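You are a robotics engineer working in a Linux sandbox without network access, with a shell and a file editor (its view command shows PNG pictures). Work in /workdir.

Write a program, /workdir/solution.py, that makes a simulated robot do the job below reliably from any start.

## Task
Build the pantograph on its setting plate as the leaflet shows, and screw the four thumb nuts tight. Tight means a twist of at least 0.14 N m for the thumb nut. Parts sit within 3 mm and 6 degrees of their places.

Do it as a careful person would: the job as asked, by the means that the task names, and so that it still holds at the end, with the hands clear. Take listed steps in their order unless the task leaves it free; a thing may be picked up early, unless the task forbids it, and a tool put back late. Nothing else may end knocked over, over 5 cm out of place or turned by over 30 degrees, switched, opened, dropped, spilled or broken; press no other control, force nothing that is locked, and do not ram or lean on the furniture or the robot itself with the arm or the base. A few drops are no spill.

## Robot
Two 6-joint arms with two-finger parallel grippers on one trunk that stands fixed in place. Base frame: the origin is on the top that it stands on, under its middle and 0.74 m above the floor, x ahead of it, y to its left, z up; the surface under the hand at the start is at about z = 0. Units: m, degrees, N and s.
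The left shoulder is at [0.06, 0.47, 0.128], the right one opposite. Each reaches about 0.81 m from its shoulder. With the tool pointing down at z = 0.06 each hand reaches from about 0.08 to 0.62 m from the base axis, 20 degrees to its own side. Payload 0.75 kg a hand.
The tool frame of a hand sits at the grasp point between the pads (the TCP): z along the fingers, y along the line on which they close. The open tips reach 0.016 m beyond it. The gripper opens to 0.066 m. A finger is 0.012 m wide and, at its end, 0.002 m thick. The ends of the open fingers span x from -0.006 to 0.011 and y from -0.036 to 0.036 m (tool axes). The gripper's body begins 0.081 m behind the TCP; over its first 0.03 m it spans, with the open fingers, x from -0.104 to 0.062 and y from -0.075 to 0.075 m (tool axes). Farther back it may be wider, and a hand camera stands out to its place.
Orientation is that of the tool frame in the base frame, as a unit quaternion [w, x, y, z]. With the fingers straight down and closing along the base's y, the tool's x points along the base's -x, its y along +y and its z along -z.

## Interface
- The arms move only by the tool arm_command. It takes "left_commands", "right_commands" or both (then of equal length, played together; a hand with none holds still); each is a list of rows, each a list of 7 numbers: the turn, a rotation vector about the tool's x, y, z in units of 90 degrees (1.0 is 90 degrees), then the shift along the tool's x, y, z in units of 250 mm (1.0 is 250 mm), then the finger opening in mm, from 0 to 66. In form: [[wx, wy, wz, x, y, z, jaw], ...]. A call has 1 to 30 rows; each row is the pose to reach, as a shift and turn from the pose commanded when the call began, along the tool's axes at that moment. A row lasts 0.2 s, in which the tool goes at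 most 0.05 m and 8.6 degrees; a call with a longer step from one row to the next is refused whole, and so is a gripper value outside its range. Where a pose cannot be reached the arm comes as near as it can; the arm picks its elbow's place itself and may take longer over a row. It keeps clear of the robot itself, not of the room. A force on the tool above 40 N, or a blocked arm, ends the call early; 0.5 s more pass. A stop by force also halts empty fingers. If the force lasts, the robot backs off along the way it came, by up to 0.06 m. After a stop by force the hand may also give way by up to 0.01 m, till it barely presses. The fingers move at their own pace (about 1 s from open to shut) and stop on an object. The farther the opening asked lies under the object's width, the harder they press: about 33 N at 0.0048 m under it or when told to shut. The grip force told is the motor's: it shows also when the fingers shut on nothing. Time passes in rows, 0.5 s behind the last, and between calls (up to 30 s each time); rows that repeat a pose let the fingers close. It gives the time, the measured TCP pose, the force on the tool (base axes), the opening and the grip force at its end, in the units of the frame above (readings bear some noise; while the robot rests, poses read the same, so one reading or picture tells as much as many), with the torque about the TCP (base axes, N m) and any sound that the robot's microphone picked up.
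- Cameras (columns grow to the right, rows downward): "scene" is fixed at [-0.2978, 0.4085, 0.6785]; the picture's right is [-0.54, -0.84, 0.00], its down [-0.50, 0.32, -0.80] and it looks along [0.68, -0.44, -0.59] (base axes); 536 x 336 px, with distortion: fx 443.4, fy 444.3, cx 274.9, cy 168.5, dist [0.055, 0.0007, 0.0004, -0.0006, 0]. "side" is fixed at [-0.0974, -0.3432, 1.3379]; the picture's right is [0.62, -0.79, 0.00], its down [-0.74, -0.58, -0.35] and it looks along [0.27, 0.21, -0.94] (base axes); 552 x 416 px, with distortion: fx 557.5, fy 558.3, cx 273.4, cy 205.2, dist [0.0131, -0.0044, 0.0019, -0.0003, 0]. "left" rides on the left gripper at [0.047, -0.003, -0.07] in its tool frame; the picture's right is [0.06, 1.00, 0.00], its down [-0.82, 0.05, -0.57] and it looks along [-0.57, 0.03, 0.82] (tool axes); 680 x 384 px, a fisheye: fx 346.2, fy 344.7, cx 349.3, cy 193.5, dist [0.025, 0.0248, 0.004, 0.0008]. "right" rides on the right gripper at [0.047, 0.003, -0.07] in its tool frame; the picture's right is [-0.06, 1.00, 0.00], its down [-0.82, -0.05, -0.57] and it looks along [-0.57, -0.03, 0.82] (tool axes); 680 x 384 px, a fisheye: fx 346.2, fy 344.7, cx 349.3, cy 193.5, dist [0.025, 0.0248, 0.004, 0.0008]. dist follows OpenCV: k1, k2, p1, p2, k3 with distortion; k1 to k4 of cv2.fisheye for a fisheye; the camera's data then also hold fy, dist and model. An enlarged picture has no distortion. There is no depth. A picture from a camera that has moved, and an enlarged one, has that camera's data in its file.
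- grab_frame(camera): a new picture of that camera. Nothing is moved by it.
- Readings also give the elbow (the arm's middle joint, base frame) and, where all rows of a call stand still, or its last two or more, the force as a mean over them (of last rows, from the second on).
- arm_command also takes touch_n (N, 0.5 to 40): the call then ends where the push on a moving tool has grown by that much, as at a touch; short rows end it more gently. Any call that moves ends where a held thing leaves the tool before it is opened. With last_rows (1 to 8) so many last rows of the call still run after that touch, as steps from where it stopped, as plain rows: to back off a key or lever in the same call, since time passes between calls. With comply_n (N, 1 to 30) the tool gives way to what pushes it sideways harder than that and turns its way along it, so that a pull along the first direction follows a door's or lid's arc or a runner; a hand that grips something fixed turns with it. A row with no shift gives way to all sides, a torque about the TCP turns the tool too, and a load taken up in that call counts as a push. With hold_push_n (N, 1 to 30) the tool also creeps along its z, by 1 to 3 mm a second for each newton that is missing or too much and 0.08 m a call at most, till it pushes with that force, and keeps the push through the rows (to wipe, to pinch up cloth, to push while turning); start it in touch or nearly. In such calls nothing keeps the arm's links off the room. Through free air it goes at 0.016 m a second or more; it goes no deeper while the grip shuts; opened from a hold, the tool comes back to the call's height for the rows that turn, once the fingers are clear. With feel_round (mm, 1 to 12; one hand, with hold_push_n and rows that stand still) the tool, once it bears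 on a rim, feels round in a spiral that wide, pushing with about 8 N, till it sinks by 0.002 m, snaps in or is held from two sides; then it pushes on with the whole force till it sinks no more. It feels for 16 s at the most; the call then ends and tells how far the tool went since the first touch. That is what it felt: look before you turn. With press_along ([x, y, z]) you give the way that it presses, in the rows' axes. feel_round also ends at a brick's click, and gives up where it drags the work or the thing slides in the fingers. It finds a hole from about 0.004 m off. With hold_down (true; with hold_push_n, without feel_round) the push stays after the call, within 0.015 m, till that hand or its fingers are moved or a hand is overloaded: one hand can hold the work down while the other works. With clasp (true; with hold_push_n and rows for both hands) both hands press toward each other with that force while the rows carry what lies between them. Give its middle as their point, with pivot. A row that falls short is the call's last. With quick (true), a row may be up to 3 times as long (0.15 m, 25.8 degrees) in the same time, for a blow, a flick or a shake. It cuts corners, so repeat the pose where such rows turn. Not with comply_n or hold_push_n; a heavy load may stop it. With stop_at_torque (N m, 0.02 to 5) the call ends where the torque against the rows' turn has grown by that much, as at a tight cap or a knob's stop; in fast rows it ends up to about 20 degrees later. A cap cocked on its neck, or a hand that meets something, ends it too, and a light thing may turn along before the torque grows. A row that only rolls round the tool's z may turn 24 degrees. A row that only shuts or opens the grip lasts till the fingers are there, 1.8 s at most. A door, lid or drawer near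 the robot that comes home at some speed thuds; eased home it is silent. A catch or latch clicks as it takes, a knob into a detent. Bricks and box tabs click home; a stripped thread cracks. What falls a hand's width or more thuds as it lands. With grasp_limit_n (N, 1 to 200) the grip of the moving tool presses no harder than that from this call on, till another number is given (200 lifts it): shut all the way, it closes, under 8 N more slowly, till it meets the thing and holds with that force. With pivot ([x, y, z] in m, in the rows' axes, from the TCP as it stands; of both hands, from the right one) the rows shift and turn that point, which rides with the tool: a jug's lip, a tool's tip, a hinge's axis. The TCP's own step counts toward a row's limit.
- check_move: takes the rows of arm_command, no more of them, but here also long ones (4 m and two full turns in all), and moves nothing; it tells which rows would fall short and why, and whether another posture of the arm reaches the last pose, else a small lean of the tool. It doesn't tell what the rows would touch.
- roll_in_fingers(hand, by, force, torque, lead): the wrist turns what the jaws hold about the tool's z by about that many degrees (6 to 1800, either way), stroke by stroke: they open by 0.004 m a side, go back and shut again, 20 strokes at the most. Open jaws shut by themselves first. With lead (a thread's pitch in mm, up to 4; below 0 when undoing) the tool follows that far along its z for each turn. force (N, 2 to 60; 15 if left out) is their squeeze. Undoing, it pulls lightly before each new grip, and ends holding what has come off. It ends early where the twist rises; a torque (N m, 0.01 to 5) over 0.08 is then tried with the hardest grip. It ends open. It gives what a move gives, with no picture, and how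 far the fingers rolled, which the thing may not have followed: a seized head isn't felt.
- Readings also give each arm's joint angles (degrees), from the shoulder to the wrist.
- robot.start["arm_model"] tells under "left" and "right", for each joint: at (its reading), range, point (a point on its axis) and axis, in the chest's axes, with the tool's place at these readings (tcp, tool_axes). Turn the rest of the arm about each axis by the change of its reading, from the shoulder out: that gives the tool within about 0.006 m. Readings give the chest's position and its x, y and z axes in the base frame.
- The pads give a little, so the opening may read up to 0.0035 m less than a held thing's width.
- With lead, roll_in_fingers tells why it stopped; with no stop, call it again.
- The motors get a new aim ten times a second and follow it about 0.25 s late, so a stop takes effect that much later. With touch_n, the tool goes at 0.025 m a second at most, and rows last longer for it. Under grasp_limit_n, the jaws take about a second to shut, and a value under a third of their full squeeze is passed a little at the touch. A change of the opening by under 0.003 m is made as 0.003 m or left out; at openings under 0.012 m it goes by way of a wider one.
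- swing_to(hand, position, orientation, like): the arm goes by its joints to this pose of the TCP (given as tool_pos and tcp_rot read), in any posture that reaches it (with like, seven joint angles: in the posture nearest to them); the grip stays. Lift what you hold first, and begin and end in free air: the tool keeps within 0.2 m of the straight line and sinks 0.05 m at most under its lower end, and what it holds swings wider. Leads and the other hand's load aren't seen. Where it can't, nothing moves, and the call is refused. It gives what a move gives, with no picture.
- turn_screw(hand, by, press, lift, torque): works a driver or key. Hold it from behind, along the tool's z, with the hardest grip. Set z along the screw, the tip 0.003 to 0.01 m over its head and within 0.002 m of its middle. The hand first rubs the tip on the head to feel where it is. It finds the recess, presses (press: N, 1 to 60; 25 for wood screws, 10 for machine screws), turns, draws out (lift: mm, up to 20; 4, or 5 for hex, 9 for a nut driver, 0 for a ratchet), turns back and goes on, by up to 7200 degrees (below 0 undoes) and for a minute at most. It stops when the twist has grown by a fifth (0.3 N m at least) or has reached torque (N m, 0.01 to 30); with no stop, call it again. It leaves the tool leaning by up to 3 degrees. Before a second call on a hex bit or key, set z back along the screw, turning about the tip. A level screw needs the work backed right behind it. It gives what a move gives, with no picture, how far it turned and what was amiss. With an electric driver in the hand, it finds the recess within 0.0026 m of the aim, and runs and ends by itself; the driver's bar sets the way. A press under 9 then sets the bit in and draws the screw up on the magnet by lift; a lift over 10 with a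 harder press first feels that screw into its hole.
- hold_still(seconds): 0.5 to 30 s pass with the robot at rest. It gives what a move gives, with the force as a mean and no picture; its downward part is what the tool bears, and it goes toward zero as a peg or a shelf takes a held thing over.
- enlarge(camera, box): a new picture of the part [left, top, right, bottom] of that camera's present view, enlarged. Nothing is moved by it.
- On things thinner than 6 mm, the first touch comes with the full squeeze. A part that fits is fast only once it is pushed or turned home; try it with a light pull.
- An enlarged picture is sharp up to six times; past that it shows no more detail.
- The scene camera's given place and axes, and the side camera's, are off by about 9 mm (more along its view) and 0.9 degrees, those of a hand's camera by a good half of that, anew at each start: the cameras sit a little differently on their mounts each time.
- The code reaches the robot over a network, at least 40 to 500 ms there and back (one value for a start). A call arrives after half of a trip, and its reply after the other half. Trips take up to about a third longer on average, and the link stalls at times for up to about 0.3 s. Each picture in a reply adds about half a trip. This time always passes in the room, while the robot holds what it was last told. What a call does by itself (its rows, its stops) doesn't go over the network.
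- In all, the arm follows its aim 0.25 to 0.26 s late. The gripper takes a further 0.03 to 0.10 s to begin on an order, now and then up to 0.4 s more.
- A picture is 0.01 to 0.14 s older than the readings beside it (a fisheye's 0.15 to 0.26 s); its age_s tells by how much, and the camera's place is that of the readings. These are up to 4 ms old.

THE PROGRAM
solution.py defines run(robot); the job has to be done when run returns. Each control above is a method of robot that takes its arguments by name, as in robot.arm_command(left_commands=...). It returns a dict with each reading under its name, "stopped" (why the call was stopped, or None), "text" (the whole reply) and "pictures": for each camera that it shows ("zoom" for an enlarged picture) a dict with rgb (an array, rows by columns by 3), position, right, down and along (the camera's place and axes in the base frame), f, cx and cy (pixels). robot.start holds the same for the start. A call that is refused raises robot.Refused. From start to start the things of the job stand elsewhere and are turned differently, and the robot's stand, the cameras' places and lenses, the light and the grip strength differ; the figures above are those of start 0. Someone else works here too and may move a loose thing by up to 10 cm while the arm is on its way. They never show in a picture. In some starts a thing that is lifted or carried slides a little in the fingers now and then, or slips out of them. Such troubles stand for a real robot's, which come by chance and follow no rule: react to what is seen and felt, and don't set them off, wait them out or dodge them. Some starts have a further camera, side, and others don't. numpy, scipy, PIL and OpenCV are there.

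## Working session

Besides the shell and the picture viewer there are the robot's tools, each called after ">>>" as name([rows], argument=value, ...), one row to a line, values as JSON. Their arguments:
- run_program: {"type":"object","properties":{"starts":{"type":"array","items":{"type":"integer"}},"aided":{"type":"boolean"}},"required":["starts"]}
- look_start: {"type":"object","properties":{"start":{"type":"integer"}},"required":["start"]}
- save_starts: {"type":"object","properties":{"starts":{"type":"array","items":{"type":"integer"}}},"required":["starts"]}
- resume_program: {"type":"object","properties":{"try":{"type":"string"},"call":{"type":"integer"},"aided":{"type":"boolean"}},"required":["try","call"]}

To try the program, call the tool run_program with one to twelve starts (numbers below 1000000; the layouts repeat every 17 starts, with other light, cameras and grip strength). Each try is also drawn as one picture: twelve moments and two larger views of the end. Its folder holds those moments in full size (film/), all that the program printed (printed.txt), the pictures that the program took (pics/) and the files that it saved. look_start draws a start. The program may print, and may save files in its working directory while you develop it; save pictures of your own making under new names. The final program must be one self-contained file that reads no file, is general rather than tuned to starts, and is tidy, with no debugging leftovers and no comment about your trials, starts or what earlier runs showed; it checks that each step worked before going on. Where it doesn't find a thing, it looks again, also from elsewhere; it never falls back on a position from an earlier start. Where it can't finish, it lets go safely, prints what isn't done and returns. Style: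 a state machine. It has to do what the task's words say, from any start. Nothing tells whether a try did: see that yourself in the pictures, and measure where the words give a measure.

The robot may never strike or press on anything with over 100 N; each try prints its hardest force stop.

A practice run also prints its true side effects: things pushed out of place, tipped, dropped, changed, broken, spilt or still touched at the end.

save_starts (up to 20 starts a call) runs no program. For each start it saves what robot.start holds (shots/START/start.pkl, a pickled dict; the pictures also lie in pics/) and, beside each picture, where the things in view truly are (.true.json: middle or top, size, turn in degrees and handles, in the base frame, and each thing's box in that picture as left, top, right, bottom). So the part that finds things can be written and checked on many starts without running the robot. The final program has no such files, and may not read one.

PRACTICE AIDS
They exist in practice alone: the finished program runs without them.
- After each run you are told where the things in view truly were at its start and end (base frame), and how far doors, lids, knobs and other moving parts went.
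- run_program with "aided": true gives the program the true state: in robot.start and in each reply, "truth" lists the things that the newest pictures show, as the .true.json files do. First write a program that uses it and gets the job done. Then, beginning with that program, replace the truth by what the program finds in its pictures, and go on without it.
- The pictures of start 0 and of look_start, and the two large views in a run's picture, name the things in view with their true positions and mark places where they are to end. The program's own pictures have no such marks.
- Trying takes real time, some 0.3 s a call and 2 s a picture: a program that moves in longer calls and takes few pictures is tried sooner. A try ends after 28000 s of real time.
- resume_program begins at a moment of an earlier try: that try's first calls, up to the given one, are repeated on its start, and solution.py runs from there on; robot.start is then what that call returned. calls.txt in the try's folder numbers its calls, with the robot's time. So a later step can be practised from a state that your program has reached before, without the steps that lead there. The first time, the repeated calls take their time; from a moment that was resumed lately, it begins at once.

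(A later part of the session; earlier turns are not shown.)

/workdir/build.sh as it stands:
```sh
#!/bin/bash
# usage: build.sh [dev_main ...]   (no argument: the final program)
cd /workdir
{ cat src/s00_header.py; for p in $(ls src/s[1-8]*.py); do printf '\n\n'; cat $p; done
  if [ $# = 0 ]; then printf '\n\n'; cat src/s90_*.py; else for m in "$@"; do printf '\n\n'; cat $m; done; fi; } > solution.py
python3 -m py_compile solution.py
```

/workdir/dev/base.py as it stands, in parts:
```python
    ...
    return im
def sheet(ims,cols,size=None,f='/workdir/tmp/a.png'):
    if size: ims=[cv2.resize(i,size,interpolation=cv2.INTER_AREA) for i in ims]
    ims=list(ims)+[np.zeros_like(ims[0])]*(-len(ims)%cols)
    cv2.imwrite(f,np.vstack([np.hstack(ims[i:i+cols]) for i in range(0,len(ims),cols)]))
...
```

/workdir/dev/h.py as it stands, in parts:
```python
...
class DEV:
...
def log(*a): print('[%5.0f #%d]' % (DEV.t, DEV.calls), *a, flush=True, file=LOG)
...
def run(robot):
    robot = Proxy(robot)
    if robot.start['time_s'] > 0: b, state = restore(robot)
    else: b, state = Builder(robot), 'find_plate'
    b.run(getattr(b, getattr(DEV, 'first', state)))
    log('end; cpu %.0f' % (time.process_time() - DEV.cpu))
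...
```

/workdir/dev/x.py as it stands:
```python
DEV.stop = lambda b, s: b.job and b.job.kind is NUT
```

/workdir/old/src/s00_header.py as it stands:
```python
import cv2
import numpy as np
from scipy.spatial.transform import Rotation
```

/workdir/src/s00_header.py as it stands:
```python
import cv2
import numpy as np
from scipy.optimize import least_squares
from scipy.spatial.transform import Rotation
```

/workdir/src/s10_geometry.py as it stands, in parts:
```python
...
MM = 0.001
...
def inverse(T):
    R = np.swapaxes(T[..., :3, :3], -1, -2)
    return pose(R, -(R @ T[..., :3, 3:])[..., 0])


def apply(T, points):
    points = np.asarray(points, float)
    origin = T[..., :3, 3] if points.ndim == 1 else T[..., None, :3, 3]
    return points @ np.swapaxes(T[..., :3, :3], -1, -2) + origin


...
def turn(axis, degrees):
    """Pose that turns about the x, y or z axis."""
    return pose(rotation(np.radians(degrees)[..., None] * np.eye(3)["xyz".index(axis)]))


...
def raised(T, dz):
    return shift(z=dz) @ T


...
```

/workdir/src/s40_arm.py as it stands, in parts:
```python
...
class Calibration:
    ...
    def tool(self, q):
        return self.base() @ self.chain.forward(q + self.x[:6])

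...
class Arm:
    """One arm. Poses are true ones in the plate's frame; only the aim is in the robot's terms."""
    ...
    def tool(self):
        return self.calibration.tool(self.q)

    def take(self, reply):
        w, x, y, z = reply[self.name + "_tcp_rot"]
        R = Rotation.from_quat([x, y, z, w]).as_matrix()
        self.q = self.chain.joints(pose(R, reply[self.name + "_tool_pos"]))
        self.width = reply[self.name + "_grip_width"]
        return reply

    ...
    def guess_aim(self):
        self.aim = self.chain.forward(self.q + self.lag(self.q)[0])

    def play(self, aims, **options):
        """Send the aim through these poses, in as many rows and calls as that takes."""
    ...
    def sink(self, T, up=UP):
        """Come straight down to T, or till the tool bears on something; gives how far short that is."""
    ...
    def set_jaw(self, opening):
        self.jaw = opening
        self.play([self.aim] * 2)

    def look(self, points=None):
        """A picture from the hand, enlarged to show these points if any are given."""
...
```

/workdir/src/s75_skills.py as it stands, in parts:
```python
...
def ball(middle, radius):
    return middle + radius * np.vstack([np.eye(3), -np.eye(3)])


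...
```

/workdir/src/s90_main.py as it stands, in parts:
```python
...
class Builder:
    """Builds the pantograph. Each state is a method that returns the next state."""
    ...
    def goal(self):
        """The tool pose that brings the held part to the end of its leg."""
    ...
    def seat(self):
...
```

>>> resume_program(try="018_start7", call=215)

```text
start 7: the program ran to its end; ended at 556 s after 172 calls; force stops 0; side effects: none; picture: runs/024_start7/film.png
truly, at the start (base frame, m): long bar middle [0.33, 0.373, 0.035], turned 1.0 degrees; short bar middle [0.332, 0.278, 0.035], turned 1.0 degrees; pencil bar middle [0.319, 0.325, 0.043], turned 1.0 degrees; short bar middle [0.329, 0.421, 0.035], turned 1.0 degrees; joint post middle [0.196, -0.191, 0.028], turned -174.0 degrees; joint post middle [0.327, -0.332, 0.028], turned 170.0 degrees; joint post middle [0.478, -0.335, 0.028], turned 16.0 degrees; joint post middle [0.349, -0.188, 0.028], turned -154.0 degrees; thumb nut middle [0.25, -0.333, 0.015], turned 105.0 degrees; thumb nut middle [0.138, -0.23, 0.006], turned -76.0 degrees; thumb nut middle [0.369, -0.34, 0.015], turned -126.0 degrees; thumb nut middle [0.408, -0.158, 0.015], turned -178.0 degrees; setting plate middle [0.336, 0.043, 0.026], turned -89.0 degrees; pantograph board middle [0.336, 0.043, 0.016], turned -89.0 degrees; pantograph leaflet middle [0.611, 0.07, 0.133], turned -87.0 degrees
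truly, at the end (base frame, m): long bar middle [0.335, 0.117, 0.035], turned -41.0 degrees; short bar middle [0.293, 0.079, 0.042], turned 43.0 degrees; pencil bar middle [0.337, -0.031, 0.05], turned -137.0 degrees; short bar middle [0.294, 0.004, 0.035], turned -41.0 degrees; joint post middle [0.337, -0.032, 0.034], turned -179.0 degrees; joint post middle [0.334, 0.118, 0.034], turned -89.0 degrees; joint post middle [0.252, 0.041, 0.034], turned 91.0 degrees; joint post middle [0.419, 0.044, 0.034], turned -89.0 degrees; thumb nut middle [0.25, -0.333, 0.015], turned 105.0 degrees; thumb nut middle [0.138, -0.23, 0.006], turned -76.0 degrees; thumb nut middle [0.369, -0.34, 0.015], turned -126.0 degrees; thumb nut middle [0.408, -0.158, 0.015], turned -178.0 degrees; setting plate middle [0.336, 0.043, 0.026], turned -89.0 degrees; pantograph board middle [0.336, 0.043, 0.016], turned -89.0 degrees; pantograph leaflet middle [0.611, 0.07, 0.133], turned -87.0 degrees
```

```bash
cd /workdir; ./lg
```

```text
[ 315 #215] restored /workdir/runs/018_start7/state_0215_inspect.pkl key (0, 0.1)
[ 315 #215] inspect long bar right w 65.7
[ 335 #223] fit_bar long bar sup 0.97 n 424 [ -0.12 330.65 9.38] [0.76 0.17 0.04] -> [ 0.1 330.55 9.8 ] [ 0.21 -0.08 -0.02]
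[ 335 #223] plan long bar left part [ 0.1 330.55 9.8 ] [ 0.21 -0.08 -0.02] lean 0 FINAL
[ 335 #223] pick long bar left w 66.0
[ 339 #225] refit long bar sup 0.98 n 155 moved [ 0.41 -0.12 0.11] [-0.01 -0.04 -0.03]
[ 341 #227] settle 0.9,-0.6,2.5 j2 121 rot [ 0.05 -0.09 -0.37] F [1.2, -0.9, 4.4]
[ 344 #231] sink 0.3,-0.3,9.0 1.5,-0.7,5.7 1.3,-0.7,2.3 0.4,-0.4,-0.0 j2 123 rot [-0.03 -0.1 -0.2 ] F [1.3, -0.1, 3.9]
[ 347 #233] carry long bar left w 16.8
[ 350 #235] refit long bar sup 0.89 n 113 moved [-0.14 0.11 -0.39] [ 0.01 -0.1 -0.39]
[ 350 #235] seat long bar left w 16.8
[ 350 #236] plate at seat [ 0.31 -0.07 0.35] [0.03 0.04 0.11]
[ 354 #240] settle -0.0,-0.6,2.0 -0.1,-0.5,1.1 j2 85 rot [-0.02 -0.31 0.01] F [0.1, -1.1, 3.8]
[ 360 #248] sink -0.4,-0.0,23.9 -0.1,-0.2,20.3 -0.5,-0.2,17.2 -0.2,-0.1,13.2 -0.4,0.0,10.2 0.3,-0.5,5.9 -0.0,-0.5,2.3 0.1,-0.3,0.3 j2 87 rot [-0.06 -0.19 -0.06] F [1.5, -1.2, 4.0]
[ 363 #250] verify long bar left w 29.7
[ 368 #253] plate at seat [-0.18 0.18 0.17] [-0.05 -0.03 -0. ]
[ 370 #255] plate at seat [-0.08 0.25 -0.04] [-0.04 0.11 0.02]
[ 370 #255] refit long bar sup 0.92 n 381 moved [-0.39 0.33 -0.04] [-0.36 0.01 -0.01]
[ 370 #255] choose long bar left w 65.7
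[ 370 #255] inspect short bar D-C left w 65.7
[ 377 #259] fit_bar short bar sup 0.89 n 252 [ -0.13 379.01 8.97] [ 0.24 0. -0.07] -> [ 0.15 379.22 10.15] [ 0.23 -0.07 -0.02]
[ 377 #259] plan short bar D-C left part [ 0.15 379.22 10.15] [ 0.23 -0.07 -0.02] lean 0 FINAL
[ 377 #259] pick short bar D-C left w 65.7
[ 383 #262] refit short bar sup 0.98 n 94 moved [ 0.21 -0.53 -0.02] [ 0.01 0.03 -0.11]
[ 384 #264] settle 1.1,-0.1,2.0 j2 119 rot [-0.01 -0.41 -0.18] F [0.9, -0.5, 4.7]
[ 388 #268] sink 1.2,-0.1,9.6 1.3,0.1,6.3 0.9,0.2,3.0 1.0,-0.1,-0.8 j2 120 rot [ 0.02 -0.42 -0.13] F [1.9, -0.5, 4.6]
[ 390 #270] carry short bar D-C left w 16.8
[ 394 #273] refit short bar sup 1.00 n 76 moved [ 0.13 0.1 -0.2 ] [ 0.01 -0.08 -0.14]
[ 394 #273] seat short bar D-C left w 16.8
[ 394 #274] plate at seat [-0.48 0.17 -0.12] [ 0.02 -0.06 0.07]
[ 400 #280] settle 0.0,-0.6,2.3 -0.7,-0.1,1.6 -0.5,-0.3,0.3 j2 53 rot [-0.06 -0.19 -0.19] F [0.6, -1.4, 3.7]
[ 406 #288] sink -0.3,-0.1,23.1 -0.0,-0.4,20.0 -0.3,0.1,15.7 -0.0,-0.6,12.1 -0.3,0.1,8.7 -0.1,-0.4,5.4 0.0,0.0,2.1 0.0,-0.5,0.3 j2 56 rot [-0.05 -0.2 -0.11] F [1.0, -1.5, 4.7]
[ 410 #290] verify short bar D-C left w 29.7
[ 413 #292] plate at seat [-0.39 -0.07 -0.26] [0.07 0.07 0.03]
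[ 420 #295] plate at seat [-0.21 0.34 -0.19] [-0.01 -0.02 0.05]
[ 420 #295] refit short bar sup 0.82 n 226 moved [-0.04 0.6 0.07] [ 1.26 -0.19 -0.1 ]
[ 420 #295] choose short bar D-C left w 65.7
[ 420 #295] search short bar A-D left w 65.7
[ 444 #309] long bar [ 0.05 74.48 13.46] tilt 0 long bar
[ 444 #309] pencil bar [-12.09 282.35 13.14] tilt 1 
[ 444 #309] short bar [-42.23 -37.93 13.56] tilt 1 short bar D-C
[ 444 #309] post [83.62 -0.44 3.97] tilt 1 post B
[ 444 #309] post [-0.12 75.45 3.78] tilt 0 post A
[ 444 #309] post [ 0.47 -75.28 3.63] tilt 0 post C
[ 444 #309] nut [ 25.86 -384.24 -6.26] tilt 10 
[ 444 #309] nut [ -92.93 -375.15 -5.48] tilt 6 
[ 444 #309] nut [ 67.28 -203.45 -7.37] tilt 6 
[ 444 #309] nut [-202.7 -269.52 -14.56] tilt 31 
[ 444 #309] post [-83.72 0.02 3.73] tilt 0 post D
[ 444 #309] short bar [ -0.61 235.56 15.63] tilt 1 
[ 444 #309] choose short bar A-D left w 65.7
[ 444 #309] inspect short bar A-D left w 65.7
[ 455 #314] fit_bar short bar sup 0.99 n 252 [ -0.66 235.56 12.13] [-0.01 0.87 -0.14] -> [ 0.16 235.15 9.66] [ 0.08 -0.05 0.06]
[ 455 #314] plan short bar A-D left part [ 0.16 235.15 9.66] [ 0.08 -0.05 0.06] lean 0 FINAL
[ 455 #314] pick short bar A-D left w 65.7
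[ 459 #316] refit short bar sup 1.00 n 91 moved [-0.21 0.07 -0.06] [ 0. 0.2 -0.42]
[ 463 #320] settle 0.7,-1.1,2.4 0.4,-0.6,0.5 j2 107 rot [-0.01 -0.11 0.04] F [1.7, -1.8, 3.8]
[ 466 #324] sink 0.6,-0.6,8.2 -0.1,0.1,4.3 0.0,-0.0,1.2 -0.1,-0.0,-0.6 j2 108 rot [ 0.01 -0.12 -0.04] F [1.4, -1.7, 4.6]
[ 468 #326] carry short bar A-D left w 16.8
[ 472 #328] refit short bar sup 0.99 n 77 moved [-0.27 0.16 -0.56] [ 0.02 -0.21 -0.17]
[ 472 #328] seat short bar A-D left w 16.8
[ 472 #329] plate at seat [-0.44 -0.12 0.05] [-0.07 -0.06 -0.01]
[ 475 #333] settle 0.0,-0.9,2.6 -0.4,-0.2,1.0 j2 76 rot [ 0.08 0.11 -0.09] F [0.2, -1.6, 3.9]
[ 480 #339] sink 0.3,0.2,15.6 -0.1,0.5,13.3 0.4,-0.2,10.1 0.2,-0.0,5.8 0.5,-0.1,2.8 0.1,-0.1,-0.2 j2 77 rot [-0.01 0.05 -0.03] F [0.6, -1.0, 4.0]
[ 483 #341] verify short bar A-D left w 29.7
[ 486 #343] plate at seat [-0.12 -0.67 0.34] [0.07 0.02 0.04]
[ 491 #346] plate at seat [-0.29 0.32 -0.09] [ 0.02 -0.02 -0.01]
[ 491 #346] refit short bar sup 0.69 n 241 moved [-0.11 0.08 0.47] [-3.37 -0.43 -0.11]
[ 491 #346] choose short bar A-D left w 65.7
[ 491 #346] inspect pencil bar left w 65.7
[ 504 #352] fit_bar pencil bar sup 0.92 n 479 [-12.1 282.38 9.64] [0.53 0.16 0.03] -> [-12.26 282.53 9.37] [ 0.2 -0.07 0.06]
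[ 504 #352] plan pencil bar left part [-12.26 282.53 9.37] [ 0.2 -0.07 0.06] lean 5 FINAL
[ 504 #352] pick pencil bar left w 65.7
[ 517 #357] refit pencil bar sup 0.89 n 159 moved [ 0.01 -0.51 0.18] [-0.01 0.21 -0.09]
[ 521 #361] settle 0.7,-1.1,2.3 0.4,-0.7,1.0 j2 113 rot [ 0.07 -0.07 -0.01] F [0.0, -1.2, 4.0]
[ 524 #365] sink 0.6,-0.6,8.2 -0.2,-0.1,4.5 -0.1,-0.1,1.2 0.3,-0.4,-0.3 j2 114 rot [-0.14 0.02 0.02] F [0.9, -1.2, 3.9]
[ 526 #367] carry pencil bar left w 16.8
[ 538 #371] refit pencil bar sup 0.93 n 100 moved [-0.03 0.13 -0.7 ] [-0.02 0.24 0.22]
[ 538 #371] seat pencil bar left w 16.8
[ 538 #372] plate at seat [-0.22 0.53 -0.02] [ 0.09 -0.07 -0.1 ]
[ 540 #374] settle -0.3,0.2,1.7 j2 22 rot [-0.16 -0.08 -0.18] F [1.5, -3.5, 2.9]
[ 544 #380] sink 0.4,-0.4,17.2 -0.2,0.3,12.7 -0.2,0.0,9.1 -0.0,-0.3,6.5 -0.4,0.7,1.0 -0.5,0.6,0.5 j2 26 rot [ 0.06 0. -0.11] F [-2.8, 4.2, 2.1]
[ 547 #382] verify pencil bar left w 29.7
[ 551 #384] plate at seat [-0.41 0.36 -0.54] [0.08 0.07 0.1 ]
[ 556 #387] plate at seat [-0.69 0.56 -0.27] [ 0.06 0.04 -0.16]
[ 556 #387] refit pencil bar sup 0.88 n 386 moved [-0.29 -0.73 0.02] [ 0.25 0.29 -0.08]
[ 556 #387] choose pencil bar left w 65.7
[ 556 #387] dev stop
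[ 556 #387] end; cpu 14
```

View /workdir/runs/024_start7/film.png

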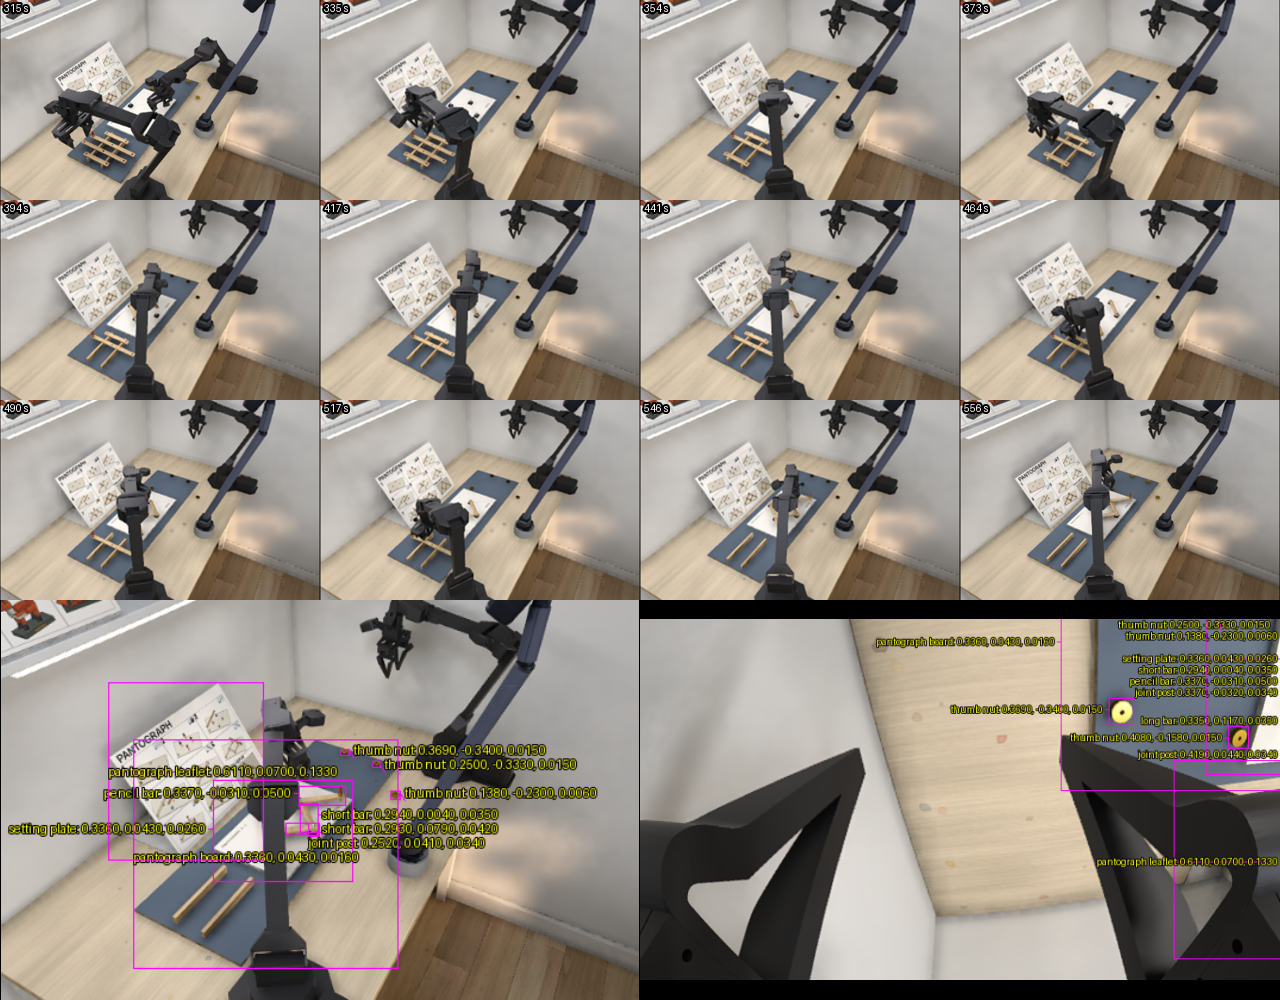

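```bash
cd /workdir; ls runs | tail -3; ls runs/024_start7 | grep state | tail -3; ls old pics tmp | head -40
```

```text
022_start7
023_start7
024_start7
state_0382_verify.pkl
state_0387_choose.pkl
state_0387_inspect.pkl
old:
dev
src

pics:

tmp:
a.png
b.png
mounts0.pkl
sight.pkl
```

```bash
cd /workdir
echo "DEV.stop = lambda b, s: s == 'screw_on'" > dev/x.py; ./build.sh src/s90_main.py dev/h.py dev/x.py
```

```text
(no output)
```

>>> resume_program(try="024_start7", call=387)

```text
start 7: the program ran to its end; ended at 596 s after 28 calls; force stops 0; side effects: panto nut0 is still touched; picture: runs/025_start7/film.png
truly, at the start (base frame, m): long bar middle [0.33, 0.373, 0.035], turned 1.0 degrees; short bar middle [0.332, 0.278, 0.035], turned 1.0 degrees; pencil bar middle [0.319, 0.325, 0.043], turned 1.0 degrees; short bar middle [0.329, 0.421, 0.035], turned 1.0 degrees; joint post middle [0.196, -0.191, 0.028], turned -174.0 degrees; joint post middle [0.327, -0.332, 0.028], turned 170.0 degrees; joint post middle [0.478, -0.335, 0.028], turned 16.0 degrees; joint post middle [0.349, -0.188, 0.028], turned -154.0 degrees; thumb nut middle [0.25, -0.333, 0.015], turned 105.0 degrees; thumb nut middle [0.138, -0.23, 0.006], turned -76.0 degrees; thumb nut middle [0.369, -0.34, 0.015], turned -126.0 degrees; thumb nut middle [0.408, -0.158, 0.015], turned -178.0 degrees; setting plate middle [0.336, 0.043, 0.026], turned -89.0 degrees; pantograph board middle [0.336, 0.043, 0.016], turned -89.0 degrees; pantograph leaflet middle [0.611, 0.07, 0.133], turned -87.0 degrees
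truly, at the end (base frame, m): long bar middle [0.335, 0.117, 0.035], turned -41.0 degrees; short bar middle [0.293, 0.079, 0.042], turned 43.0 degrees; pencil bar middle [0.337, -0.031, 0.05], turned -137.0 degrees; short bar middle [0.294, 0.004, 0.035], turned -41.0 degrees; joint post middle [0.337, -0.032, 0.034], turned -179.0 degrees; joint post middle [0.334, 0.118, 0.034], turned -89.0 degrees; joint post middle [0.252, 0.041, 0.034], turned 91.0 degrees; joint post middle [0.419, 0.044, 0.034], turned -89.0 degrees; thumb nut middle [0.337, -0.033, 0.063], turned 126.0 degrees; thumb nut middle [0.138, -0.23, 0.006], turned -76.0 degrees; thumb nut middle [0.369, -0.34, 0.015], turned -126.0 degrees; thumb nut middle [0.408, -0.158, 0.015], turned -178.0 degrees; setting plate middle [0.336, 0.043, 0.026], turned -89.0 degrees; pantograph board middle [0.336, 0.043, 0.016], turned -89.0 degrees; pantograph leaflet middle [0.611, 0.07, 0.133], turned -87.0 degrees
```

```bash
cd /workdir; ./lg; d=$(ls -d runs/*/ | tail -1); ls $d | grep jpg; cat > mont <<'EOF'
#!/usr/bin/env python3
# montage of image files, rows filled to ~1500 px
import sys,cv2,numpy as np,os
H=int(os.environ.get('H',400)); W=int(os.environ.get('W',1600)); rows=[[]]
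for f in sys.argv[1:]:
    im=cv2.imread(f); im=cv2.resize(im,None,fx=H/im.shape[0],fy=H/im.shape[0],interpolation=cv2.INTER_AREA)[:H,:W]
    t=os.path.basename(f)[:-4]; cv2.putText(im,t,(4,14),0,.5,(0,0,0),3); cv2.putText(im,t,(4,14),0,.5,(255,255,255),1)
    if sum(i.shape[1] for i in rows[-1])+im.shape[1]>W: rows.append([])
    rows[-1].append(im)
rows=[np.hstack(r) for r in rows]; w=max(r.shape[1] for r in rows)
cv2.imwrite('/workdir/tmp/a.png',np.vstack([np.pad(r,((0,0),(0,w-r.shape[1]),(0,0))) for r in rows]))
EOF
chmod +x mont; ./mont $d*.jpg
```

```text
[ 556 #387] restored /workdir/runs/024_start7/state_0387_inspect.pkl key (0, 0.0)
[ 556 #387] inspect nut C left w 65.7
[ 571 #395] locate nut sup 0.70 n 186 at [ -92.16 -374.63 -4.65] tilt 1.8 gap 0.4
[ 571 #395] plan nut C right part [ -92.16 -374.63 -12. ] [ 0. 0. 174.43] lean 0 FINAL
[ 571 #395] pick nut C right w 65.7
[ 578 #398] refit nut sup 0.91 n 93 moved [-0.18 0.89 -0.01] [-0.01 0.02 -0. ]
[ 582 #402] settle 1.4,0.5,2.0 0.6,0.4,1.0 j2 129 rot [ 0.08 -0.31 0.05] F [0.5, 0.7, 4.0]
[ 586 #406] sink 0.5,0.4,8.0 0.1,0.3,4.9 0.2,0.4,1.3 0.1,0.1,-0.2 j2 130 rot [ 0.05 -0.19 0.06] F [1.5, 0.3, 4.4]
[ 588 #408] carry nut C right w 21.6
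[ 592 #410] refit nut sup 1.00 n 63 moved [-0.14 0.35 0.04] [ 0.07 -0.36 0. ]
[ 592 #410] seat nut C right w 21.6
[ 592 #411] plate at seat [-0.24 0.18 -0.14] [ 0.01 -0.01 0.01]
[ 596 #415] settle 0.7,0.2,2.0 0.4,-0.4,0.7 j2 54 rot [-0.03 0.18 -0.21] F [1.3, 1.4, 2.6]
[ 596 #415] dev stop
[ 596 #415] end; cpu 4
o0395_inspect_locate.jpg
o0398_pick_refit.jpg
o0410_carry_refit.jpg
o0411_seat_plate.jpg
```

View /workdir/tmp/a.png

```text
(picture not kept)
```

```bash
cd /workdir; cat > dev/x.py <<'EOF'
def report(b, tag, r=None, pic=True):
    a = b.arm; N = a.tool @ inverse(b.grip); d = (N[:3, 3] - b.job.seat[:3, 3]) * 1e3
    log(tag, 'nut-by-tool', d, 'tilt', N[:2, 2] * 57.3, 'q', a.q.round(1), 'w %.1f' % (a.width * 1e3), 'F', DEV.last[a.name + '_contact_force'], 'M', DEV.last[a.name + '_torque'])
    if r: log('    ', {k: v for k, v in r.items() if not k.startswith(('left', 'right', 'chest', 'pictures', 'text', 'truth'))}, [l for l in r['text'].split('\n') if not l.startswith(('left', 'right', 'chest', 'time_s'))])
    if pic:
        v = a.look(ball(apply(b.job.seat, [0, 0, .008]), .022)); cv2.imwrite('n%04d_%s.jpg' % (DEV.calls, tag), v.rgb[:, :, ::-1])
        for t in getattr(DEV, 'truth', []):
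            if t['name'] == 'thumb nut' and t['centre'][2] > .04: log('    true', t['centre'], t['yaw'], t['tilt'], t['foot_top_z'])
def roll(b, **k):
    a = b.arm; r = a.take(a.robot.roll_in_fingers(hand=a.name, **k)); a.guess_aim(); report(b, 'roll', r); return r
def screw_on(b):
    a = b.arm
    G = a.tool.copy(); G = raised(b.goal(), 0); G[:2, 3] = a.tool[:2, 3]
    a.sink(G); report(b, 'sunk')
    for i in range(3): roll(b, by=360, lead=0.8)
    for i in range(3): roll(b, by=1080, lead=0.8, torque=0.2)
Builder.screw_on = screw_on
EOF
./build.sh src/s90_main.py dev/h.py dev/x.py
```

```text
(no output)
```

>>> resume_program(try="025_start7", call=415, aided=true)

```text
start 7: the program ran to its end; ended at 767 s after 17 calls; force stops 0; side effects: panto nut0 is still touched; picture: runs/026_start7/film.png
truly, at the start (base frame, m): long bar middle [0.33, 0.373, 0.035], turned 1.0 degrees; short bar middle [0.332, 0.278, 0.035], turned 1.0 degrees; pencil bar middle [0.319, 0.325, 0.043], turned 1.0 degrees; short bar middle [0.329, 0.421, 0.035], turned 1.0 degrees; joint post middle [0.196, -0.191, 0.028], turned -174.0 degrees; joint post middle [0.327, -0.332, 0.028], turned 170.0 degrees; joint post middle [0.478, -0.335, 0.028], turned 16.0 degrees; joint post middle [0.349, -0.188, 0.028], turned -154.0 degrees; thumb nut middle [0.25, -0.333, 0.015], turned 105.0 degrees; thumb nut middle [0.138, -0.23, 0.006], turned -76.0 degrees; thumb nut middle [0.369, -0.34, 0.015], turned -126.0 degrees; thumb nut middle [0.408, -0.158, 0.015], turned -178.0 degrees; setting plate middle [0.336, 0.043, 0.026], turned -89.0 degrees; pantograph board middle [0.336, 0.043, 0.016], turned -89.0 degrees; pantograph leaflet middle [0.611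, 0.07, 0.133], turned -87.0 degrees
truly, at the end (base frame, m): long bar middle [0.335, 0.117, 0.035], turned -41.0 degrees; short bar middle [0.294, 0.079, 0.042], turned 43.0 degrees; pencil bar middle [0.338, -0.033, 0.051], turned -137.0 degrees; short bar middle [0.295, 0.004, 0.035], turned -41.0 degrees; joint post middle [0.338, -0.033, 0.035], turned -180.0 degrees; joint post middle [0.334, 0.118, 0.034], turned -89.0 degrees; joint post middle [0.253, 0.041, 0.034], turned 91.0 degrees; joint post middle [0.419, 0.044, 0.034], turned -89.0 degrees; thumb nut middle [0.339, -0.033, 0.056], turned -53.0 degrees; thumb nut middle [0.138, -0.23, 0.006], turned -76.0 degrees; thumb nut middle [0.369, -0.34, 0.015], turned -126.0 degrees; thumb nut middle [0.408, -0.158, 0.015], turned -178.0 degrees; setting plate middle [0.336, 0.043, 0.026], turned -89.0 degrees; pantograph board middle [0.336, 0.043, 0.016], turned -89.0 degrees; pantograph leaflet middle [0.611, 0.07, 0.133], turned -87.0 degrees
```

```bash
cd /workdir; ./lg "" 700; d=$(ls -d runs/*/ | tail -1); ./mont ${d}n*.jpg
```

```text
[ 596 #415] restored /workdir/runs/025_start7/state_0415_screw_on.pkl key (0, 0.0)
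[ 596 #415] screw_on nut C right w 21.6
[ 599 #419] sink -0.6,-0.1,9.0 -0.5,0.4,6.1 -0.3,0.8,5.2 0.0,1.4,5.0 j2 55 rot [ 0.32 -0.16 -0.1 ] F [3.7, 6.2, 14.7]
[ 599 #419] sunk nut-by-tool [0.32 1.39 4.98] tilt [-0.16 -0.32] q [ 57.5 -42.3 54.7 0.7 77.5 -5.7] w 21.6 F [3.7, 6.2, 14.7] M [-0.35, 0.23, 0.0]
[ 599 #420] true [0.338, -0.031, 0.056] 127.0 0 [0.05, 0.061]
[ 628 #421] roll nut-by-tool [ 0.46 -0.31 8.16] tilt [1.5 1.08] q [ 57.2 -41.5 52.7 1.3 80.1 165.9] w 23.1 F [4.5, 8.2, 0.5] M [-0.27, 0.07, 0.06]
[ 628 #421] {'stopped': 'the arm has no room for the strokes', 'time_s': 627.7, 'fingers rolled': 163.0, 'strokes': 5} ['fingers rolled: 163.0', 'strokes: 5', 'stopped: the arm has no room for the strokes']
[ 628 #422] true [0.337, -0.032, 0.055] -33.0 0 [0.05, 0.061]
[ 661 #423] roll nut-by-tool [ 0.55 -2.81 1.57] tilt [1.94 0.71] q [ 56.8 -41.7 54.3 1.8 78.7 175.1] w 23.7 F [0.9, 1.6, 0.4] M [0.05, -0.07, -0.02]
[ 661 #423] {'stopped': 'the arm has no room for the strokes', 'time_s': 660.6, 'fingers rolled': 4.0, 'strokes': 3} ['fingers rolled: 4.0', 'strokes: 3', 'stopped: the arm has no room for the strokes']
[ 661 #424] true [0.339, -0.032, 0.056] -32.0 3 [0.05, 0.062]
[ 684 #425] roll nut-by-tool [-0.58 -2.76 1.55] tilt [3. 0.24] q [ 56.5 -41.6 54.3 3. 78.9 175. ] w 23.7 F [-0.7, 0.2, 0.6] M [-0.14, -0.01, 0.05]
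[ 684 #425] {'stopped': 'the arm has no room for the strokes', 'time_s': 684.2, 'fingers rolled': 3.0, 'strokes': 3} ['fingers rolled: 3.0', 'strokes: 3', 'stopped: the arm has no room for the strokes']
[ 684 #426] true [0.338, -0.033, 0.056] -32.0 1 [0.05, 0.061]
[ 709 #427] roll nut-by-tool [ 0.03 -3.45 -0.25] tilt [ 3.54 -0.26] q [ 56.1 -41.7 54.7 3.7 78.4 175. ] w 23.4 F [4.3, 5.8, 1.8] M [-0.3, 0.1, 0.07]
[ 709 #427] {'stopped': 'the arm has no room for the strokes', 'time_s': 708.9, 'fingers rolled': 3.0, 'strokes': 3} ['fingers rolled: 3.0', 'strokes: 3', 'stopped: the arm has no room for the strokes']
[ 709 #428] true [0.339, -0.033, 0.056] -32.0 3 [0.05, 0.062]
[ 742 #429] roll nut-by-tool [-1.07 -3.41 2.34] tilt [3.99 0.11] q [ 56.1 -41.5 53.9 4. 79.6 154.7] w 23.7 F [-4.5, -5.7, 0.1] M [0.27, -0.17, 0.02]
[ 742 #429] {'stopped': 'the arm has no room for the strokes', 'time_s': 742.1, 'fingers rolled': 34.0, 'strokes': 3} ['fingers rolled: 34.0', 'strokes: 3', 'stopped: the arm has no room for the strokes']
[ 742 #430] true [0.337, -0.032, 0.056] -54.0 1 [0.05, 0.061]
[ 767 #431] roll nut-by-tool [-1.13 -4.56 1.05] tilt [ 5.23 -0.54] q [ 55.5 -41.4 54.1 5.2 79.6 175.1] w 22.2 F [0.2, 2.2, 1.2] M [-0.08, -0.06, 0.05]
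[ 767 #431] {'stopped': 'the arm has no room for the strokes', 'time_s': 766.9, 'fingers rolled': 3.0, 'strokes': 3} ['fingers rolled: 3.0', 'strokes: 3', 'stopped: the arm has no room for the strokes']
[ 767 #432] true [0.339, -0.033, 0.056] -53.0 3 [0.05, 0.062]
[ 767 #432] end; cpu 1
```

View /workdir/tmp/a.png

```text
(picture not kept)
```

```bash
cd /workdir
cat > dev/x.py <<'EOF'
def report(b, tag, r=None, pic=False):
    a = b.arm; d = (apply(a.tool, [0, 0, .016]) - b.job.seat[:3, 3]) * 1e3; L = DEV.last
    s = [l for l in L['text'].split('\n') if not l.startswith(('left', 'right', 'chest', 'time_s', 'truth'))]
    log(tag, 'tip', d.round(1), 'q', a.q.round(1), 'w %.1f' % (a.width * 1e3), 'g', L[a.name + '_grip_force'], 'F', L[a.name + '_contact_force'], 'Mz', L[a.name + '_torque'][2], s)
    if pic:
        v = a.look(ball(apply(b.job.seat, [0, 0, .008]), .022)); cv2.imwrite('n%04d_%s.jpg' % (DEV.calls, tag), v.rgb[:, :, ::-1])
        for t in getattr(DEV, 'truth', []):
            if t['name'] == 'thumb nut' and t['centre'][2] > .04: log('    true', t['centre'], t['yaw'], t['tilt'], t['foot_top_z'])
def roll(a, deg, step=24, **k):
    n = int(np.ceil(abs(deg) / step)); rows = [[0, 0, deg * (i + 1) / n / 90, 0, 0, 0, a.jaw / MM] for i in range(n)]
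    r = a.take(a.robot.arm_command(**{a.name + '_commands': rows}, **k)); a.aim = a.aim @ turn('z', deg)
    if r['stopped']: a.guess_aim()
    return r['stopped']
def screw_on(b):
    a = b.arm
    G = raised(b.goal(), 0); G[:2, 3] = a.tool[:2, 3]
    a.sink(raised(G, .0055)); report(b, 'sunk', pic=True)
    a.set_jaw(.034); report(b, 'open', pic=True)
    a.sink(raised(G, .003)); report(b, 'lower')
    for i in range(10):
        roll(a, -155 - a.q[5]); report(b, 'back')
        a.jaw = 0; a.play([a.aim], grasp_limit_n=10); report(b, 'shut')
        s = roll(a, 310, stop_at_torque=.1); report(b, 'turned', pic=True)
        if s: break
        a.set_jaw(.034)
    a.set_jaw(.034); report(b, 'open', pic=True)
Builder.screw_on = screw_on
EOF
./build.sh src/s90_main.py dev/h.py dev/x.py
```

```text
(no output)
```

>>> resume_program(try="025_start7", call=415, aided=true)

```text
start 7: the program ran to its end; ended at 609 s after 13 calls; force stops 0; side effects: none; picture: runs/027_start7/film.png
truly, at the start (base frame, m): long bar middle [0.33, 0.373, 0.035], turned 1.0 degrees; short bar middle [0.332, 0.278, 0.035], turned 1.0 degrees; pencil bar middle [0.319, 0.325, 0.043], turned 1.0 degrees; short bar middle [0.329, 0.421, 0.035], turned 1.0 degrees; joint post middle [0.196, -0.191, 0.028], turned -174.0 degrees; joint post middle [0.327, -0.332, 0.028], turned 170.0 degrees; joint post middle [0.478, -0.335, 0.028], turned 16.0 degrees; joint post middle [0.349, -0.188, 0.028], turned -154.0 degrees; thumb nut middle [0.25, -0.333, 0.015], turned 105.0 degrees; thumb nut middle [0.138, -0.23, 0.006], turned -76.0 degrees; thumb nut middle [0.369, -0.34, 0.015], turned -126.0 degrees; thumb nut middle [0.408, -0.158, 0.015], turned -178.0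 degrees; setting plate middle [0.336, 0.043, 0.026], turned -89.0 degrees; pantograph board middle [0.336, 0.043, 0.016], turned -89.0 degrees; pantograph leaflet middle [0.611, 0.07, 0.133], turned -87.0 degrees
truly, at the end (base frame, m): long bar middle [0.335, 0.117, 0.035], turned -41.0 degrees; short bar middle [0.293, 0.079, 0.042], turned 43.0 degrees; pencil bar middle [0.337, -0.032, 0.05], turned -137.0 degrees; short bar middle [0.295, 0.005, 0.035], turned -40.0 degrees; joint post middle [0.337, -0.032, 0.034], turned -178.0 degrees; joint post middle [0.335, 0.118, 0.034], turned -89.0 degrees; joint post middle [0.252, 0.041, 0.034], turned 91.0 degrees; joint post middle [0.419, 0.044, 0.034], turned -89.0 degrees; thumb nut middle [0.337, -0.032, 0.055], turned -47.0 degrees; thumb nut middle [0.138, -0.23, 0.006], turned -76.0 degrees; thumb nut middle [0.369, -0.34, 0.015], turned -126.0 degrees; thumb nut middle [0.408, -0.158, 0.015], turned -178.0 degrees; setting plate middle [0.336, 0.043, 0.026], turned -89.0 degrees; pantograph board middle [0.336, 0.043, 0.016], turned -89.0 degrees; pantograph leaflet middle [0.611, 0.07, 0.133], turned -87.0 degrees
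```

```bash
cd /workdir; ./lg "" 400; d=$(ls -d runs/*/ | tail -1); H=260 ./mont ${d}n*.jpg
```

```text
[ 596 #415] restored /workdir/runs/026_start7/state_0415_screw_on.pkl key (0, 0.0)
[ 596 #415] screw_on nut C right w 21.6
[ 598 #418] sink -0.3,0.4,4.4 -0.8,0.1,0.8 -0.5,0.6,-0.3 j2 55 rot [ 0.05 0.07 -0.1 ] F [0.9, 1.8, 5.0]
[ 598 #418] sunk tip [-0. 0.2 7. ] q [ 57.5 -42.3 54.6 0.8 77.9 -5.7] w 21.6 g 32.9 F [0.9, 1.8, 5.0] Mz 0.01 []
[ 598 #419] true [0.337, -0.032, 0.056] 127.0 0 [0.05, 0.061]
[ 600 #420] open tip [0.5 0.3 7.5] q [ 57.5 -42.3 54.5 0.6 77.9 -5.7] w 33.6 g 0.1 F [4.9, 7.4, 2.5] Mz 0.03 []
[ 600 #421] true [0.337, -0.032, 0.056] 127.0 0 [0.05, 0.061]
[ 601 #422] sink -0.5,0.2,-0.4 j2 55 rot [ 0.01 -0.08 -0.03] F [0.5, 2.1, 3.7]
[ 601 #422] lower tip [ 0. -0.1 4.5] q [ 57.5 -42.2 55.1 0.6 77.4 -5.7] w 33.6 g 0.1 F [0.5, 2.1, 3.7] Mz 0.03 []
[ 602 #423] back tip [-0.3 -0.8 0.9] q [ 57.5 -42.1 55.5 0.6 76.9 -154.6] w 33.6 g 0.0 F [2.4, 3.4, 2.7] Mz 0.01 []
[ 604 #424] shut tip [-0.6 -0.4 0.6] q [ 57.5 -42. 55.5 0.6 76.9 -155.1] w 23.4 g 8.7 F [3.9, 6.0, 5.4] Mz -0.03 []
[ 608 #425] turned tip [-2.2 0.6 1.2] q [ 57.8 -42. 55.3 0.5 77.2 33.5] w 22.2 g 9.3 F [-4.7, -7.1, -1.2] Mz 0.01 ['stopped in row 10 (right hand): the torque grew by the amount asked; the commanded pose is now the measured one']
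[ 608 #426] true [0.335, -0.031, 0.056] -46.0 3 [0.049, 0.062]
[ 609 #427] open tip [-1.9 1.1 1.1] q [ 57.8 -42. 55.3 0.5 77. 33.1] w 34.2 g 0.0 F [-1.5, -3.0, -1.0] Mz -0.01 []
[ 609 #428] true [0.337, -0.032, 0.055] -47.0 0 [0.05, 0.061]
[ 609 #428] end; cpu 0
```

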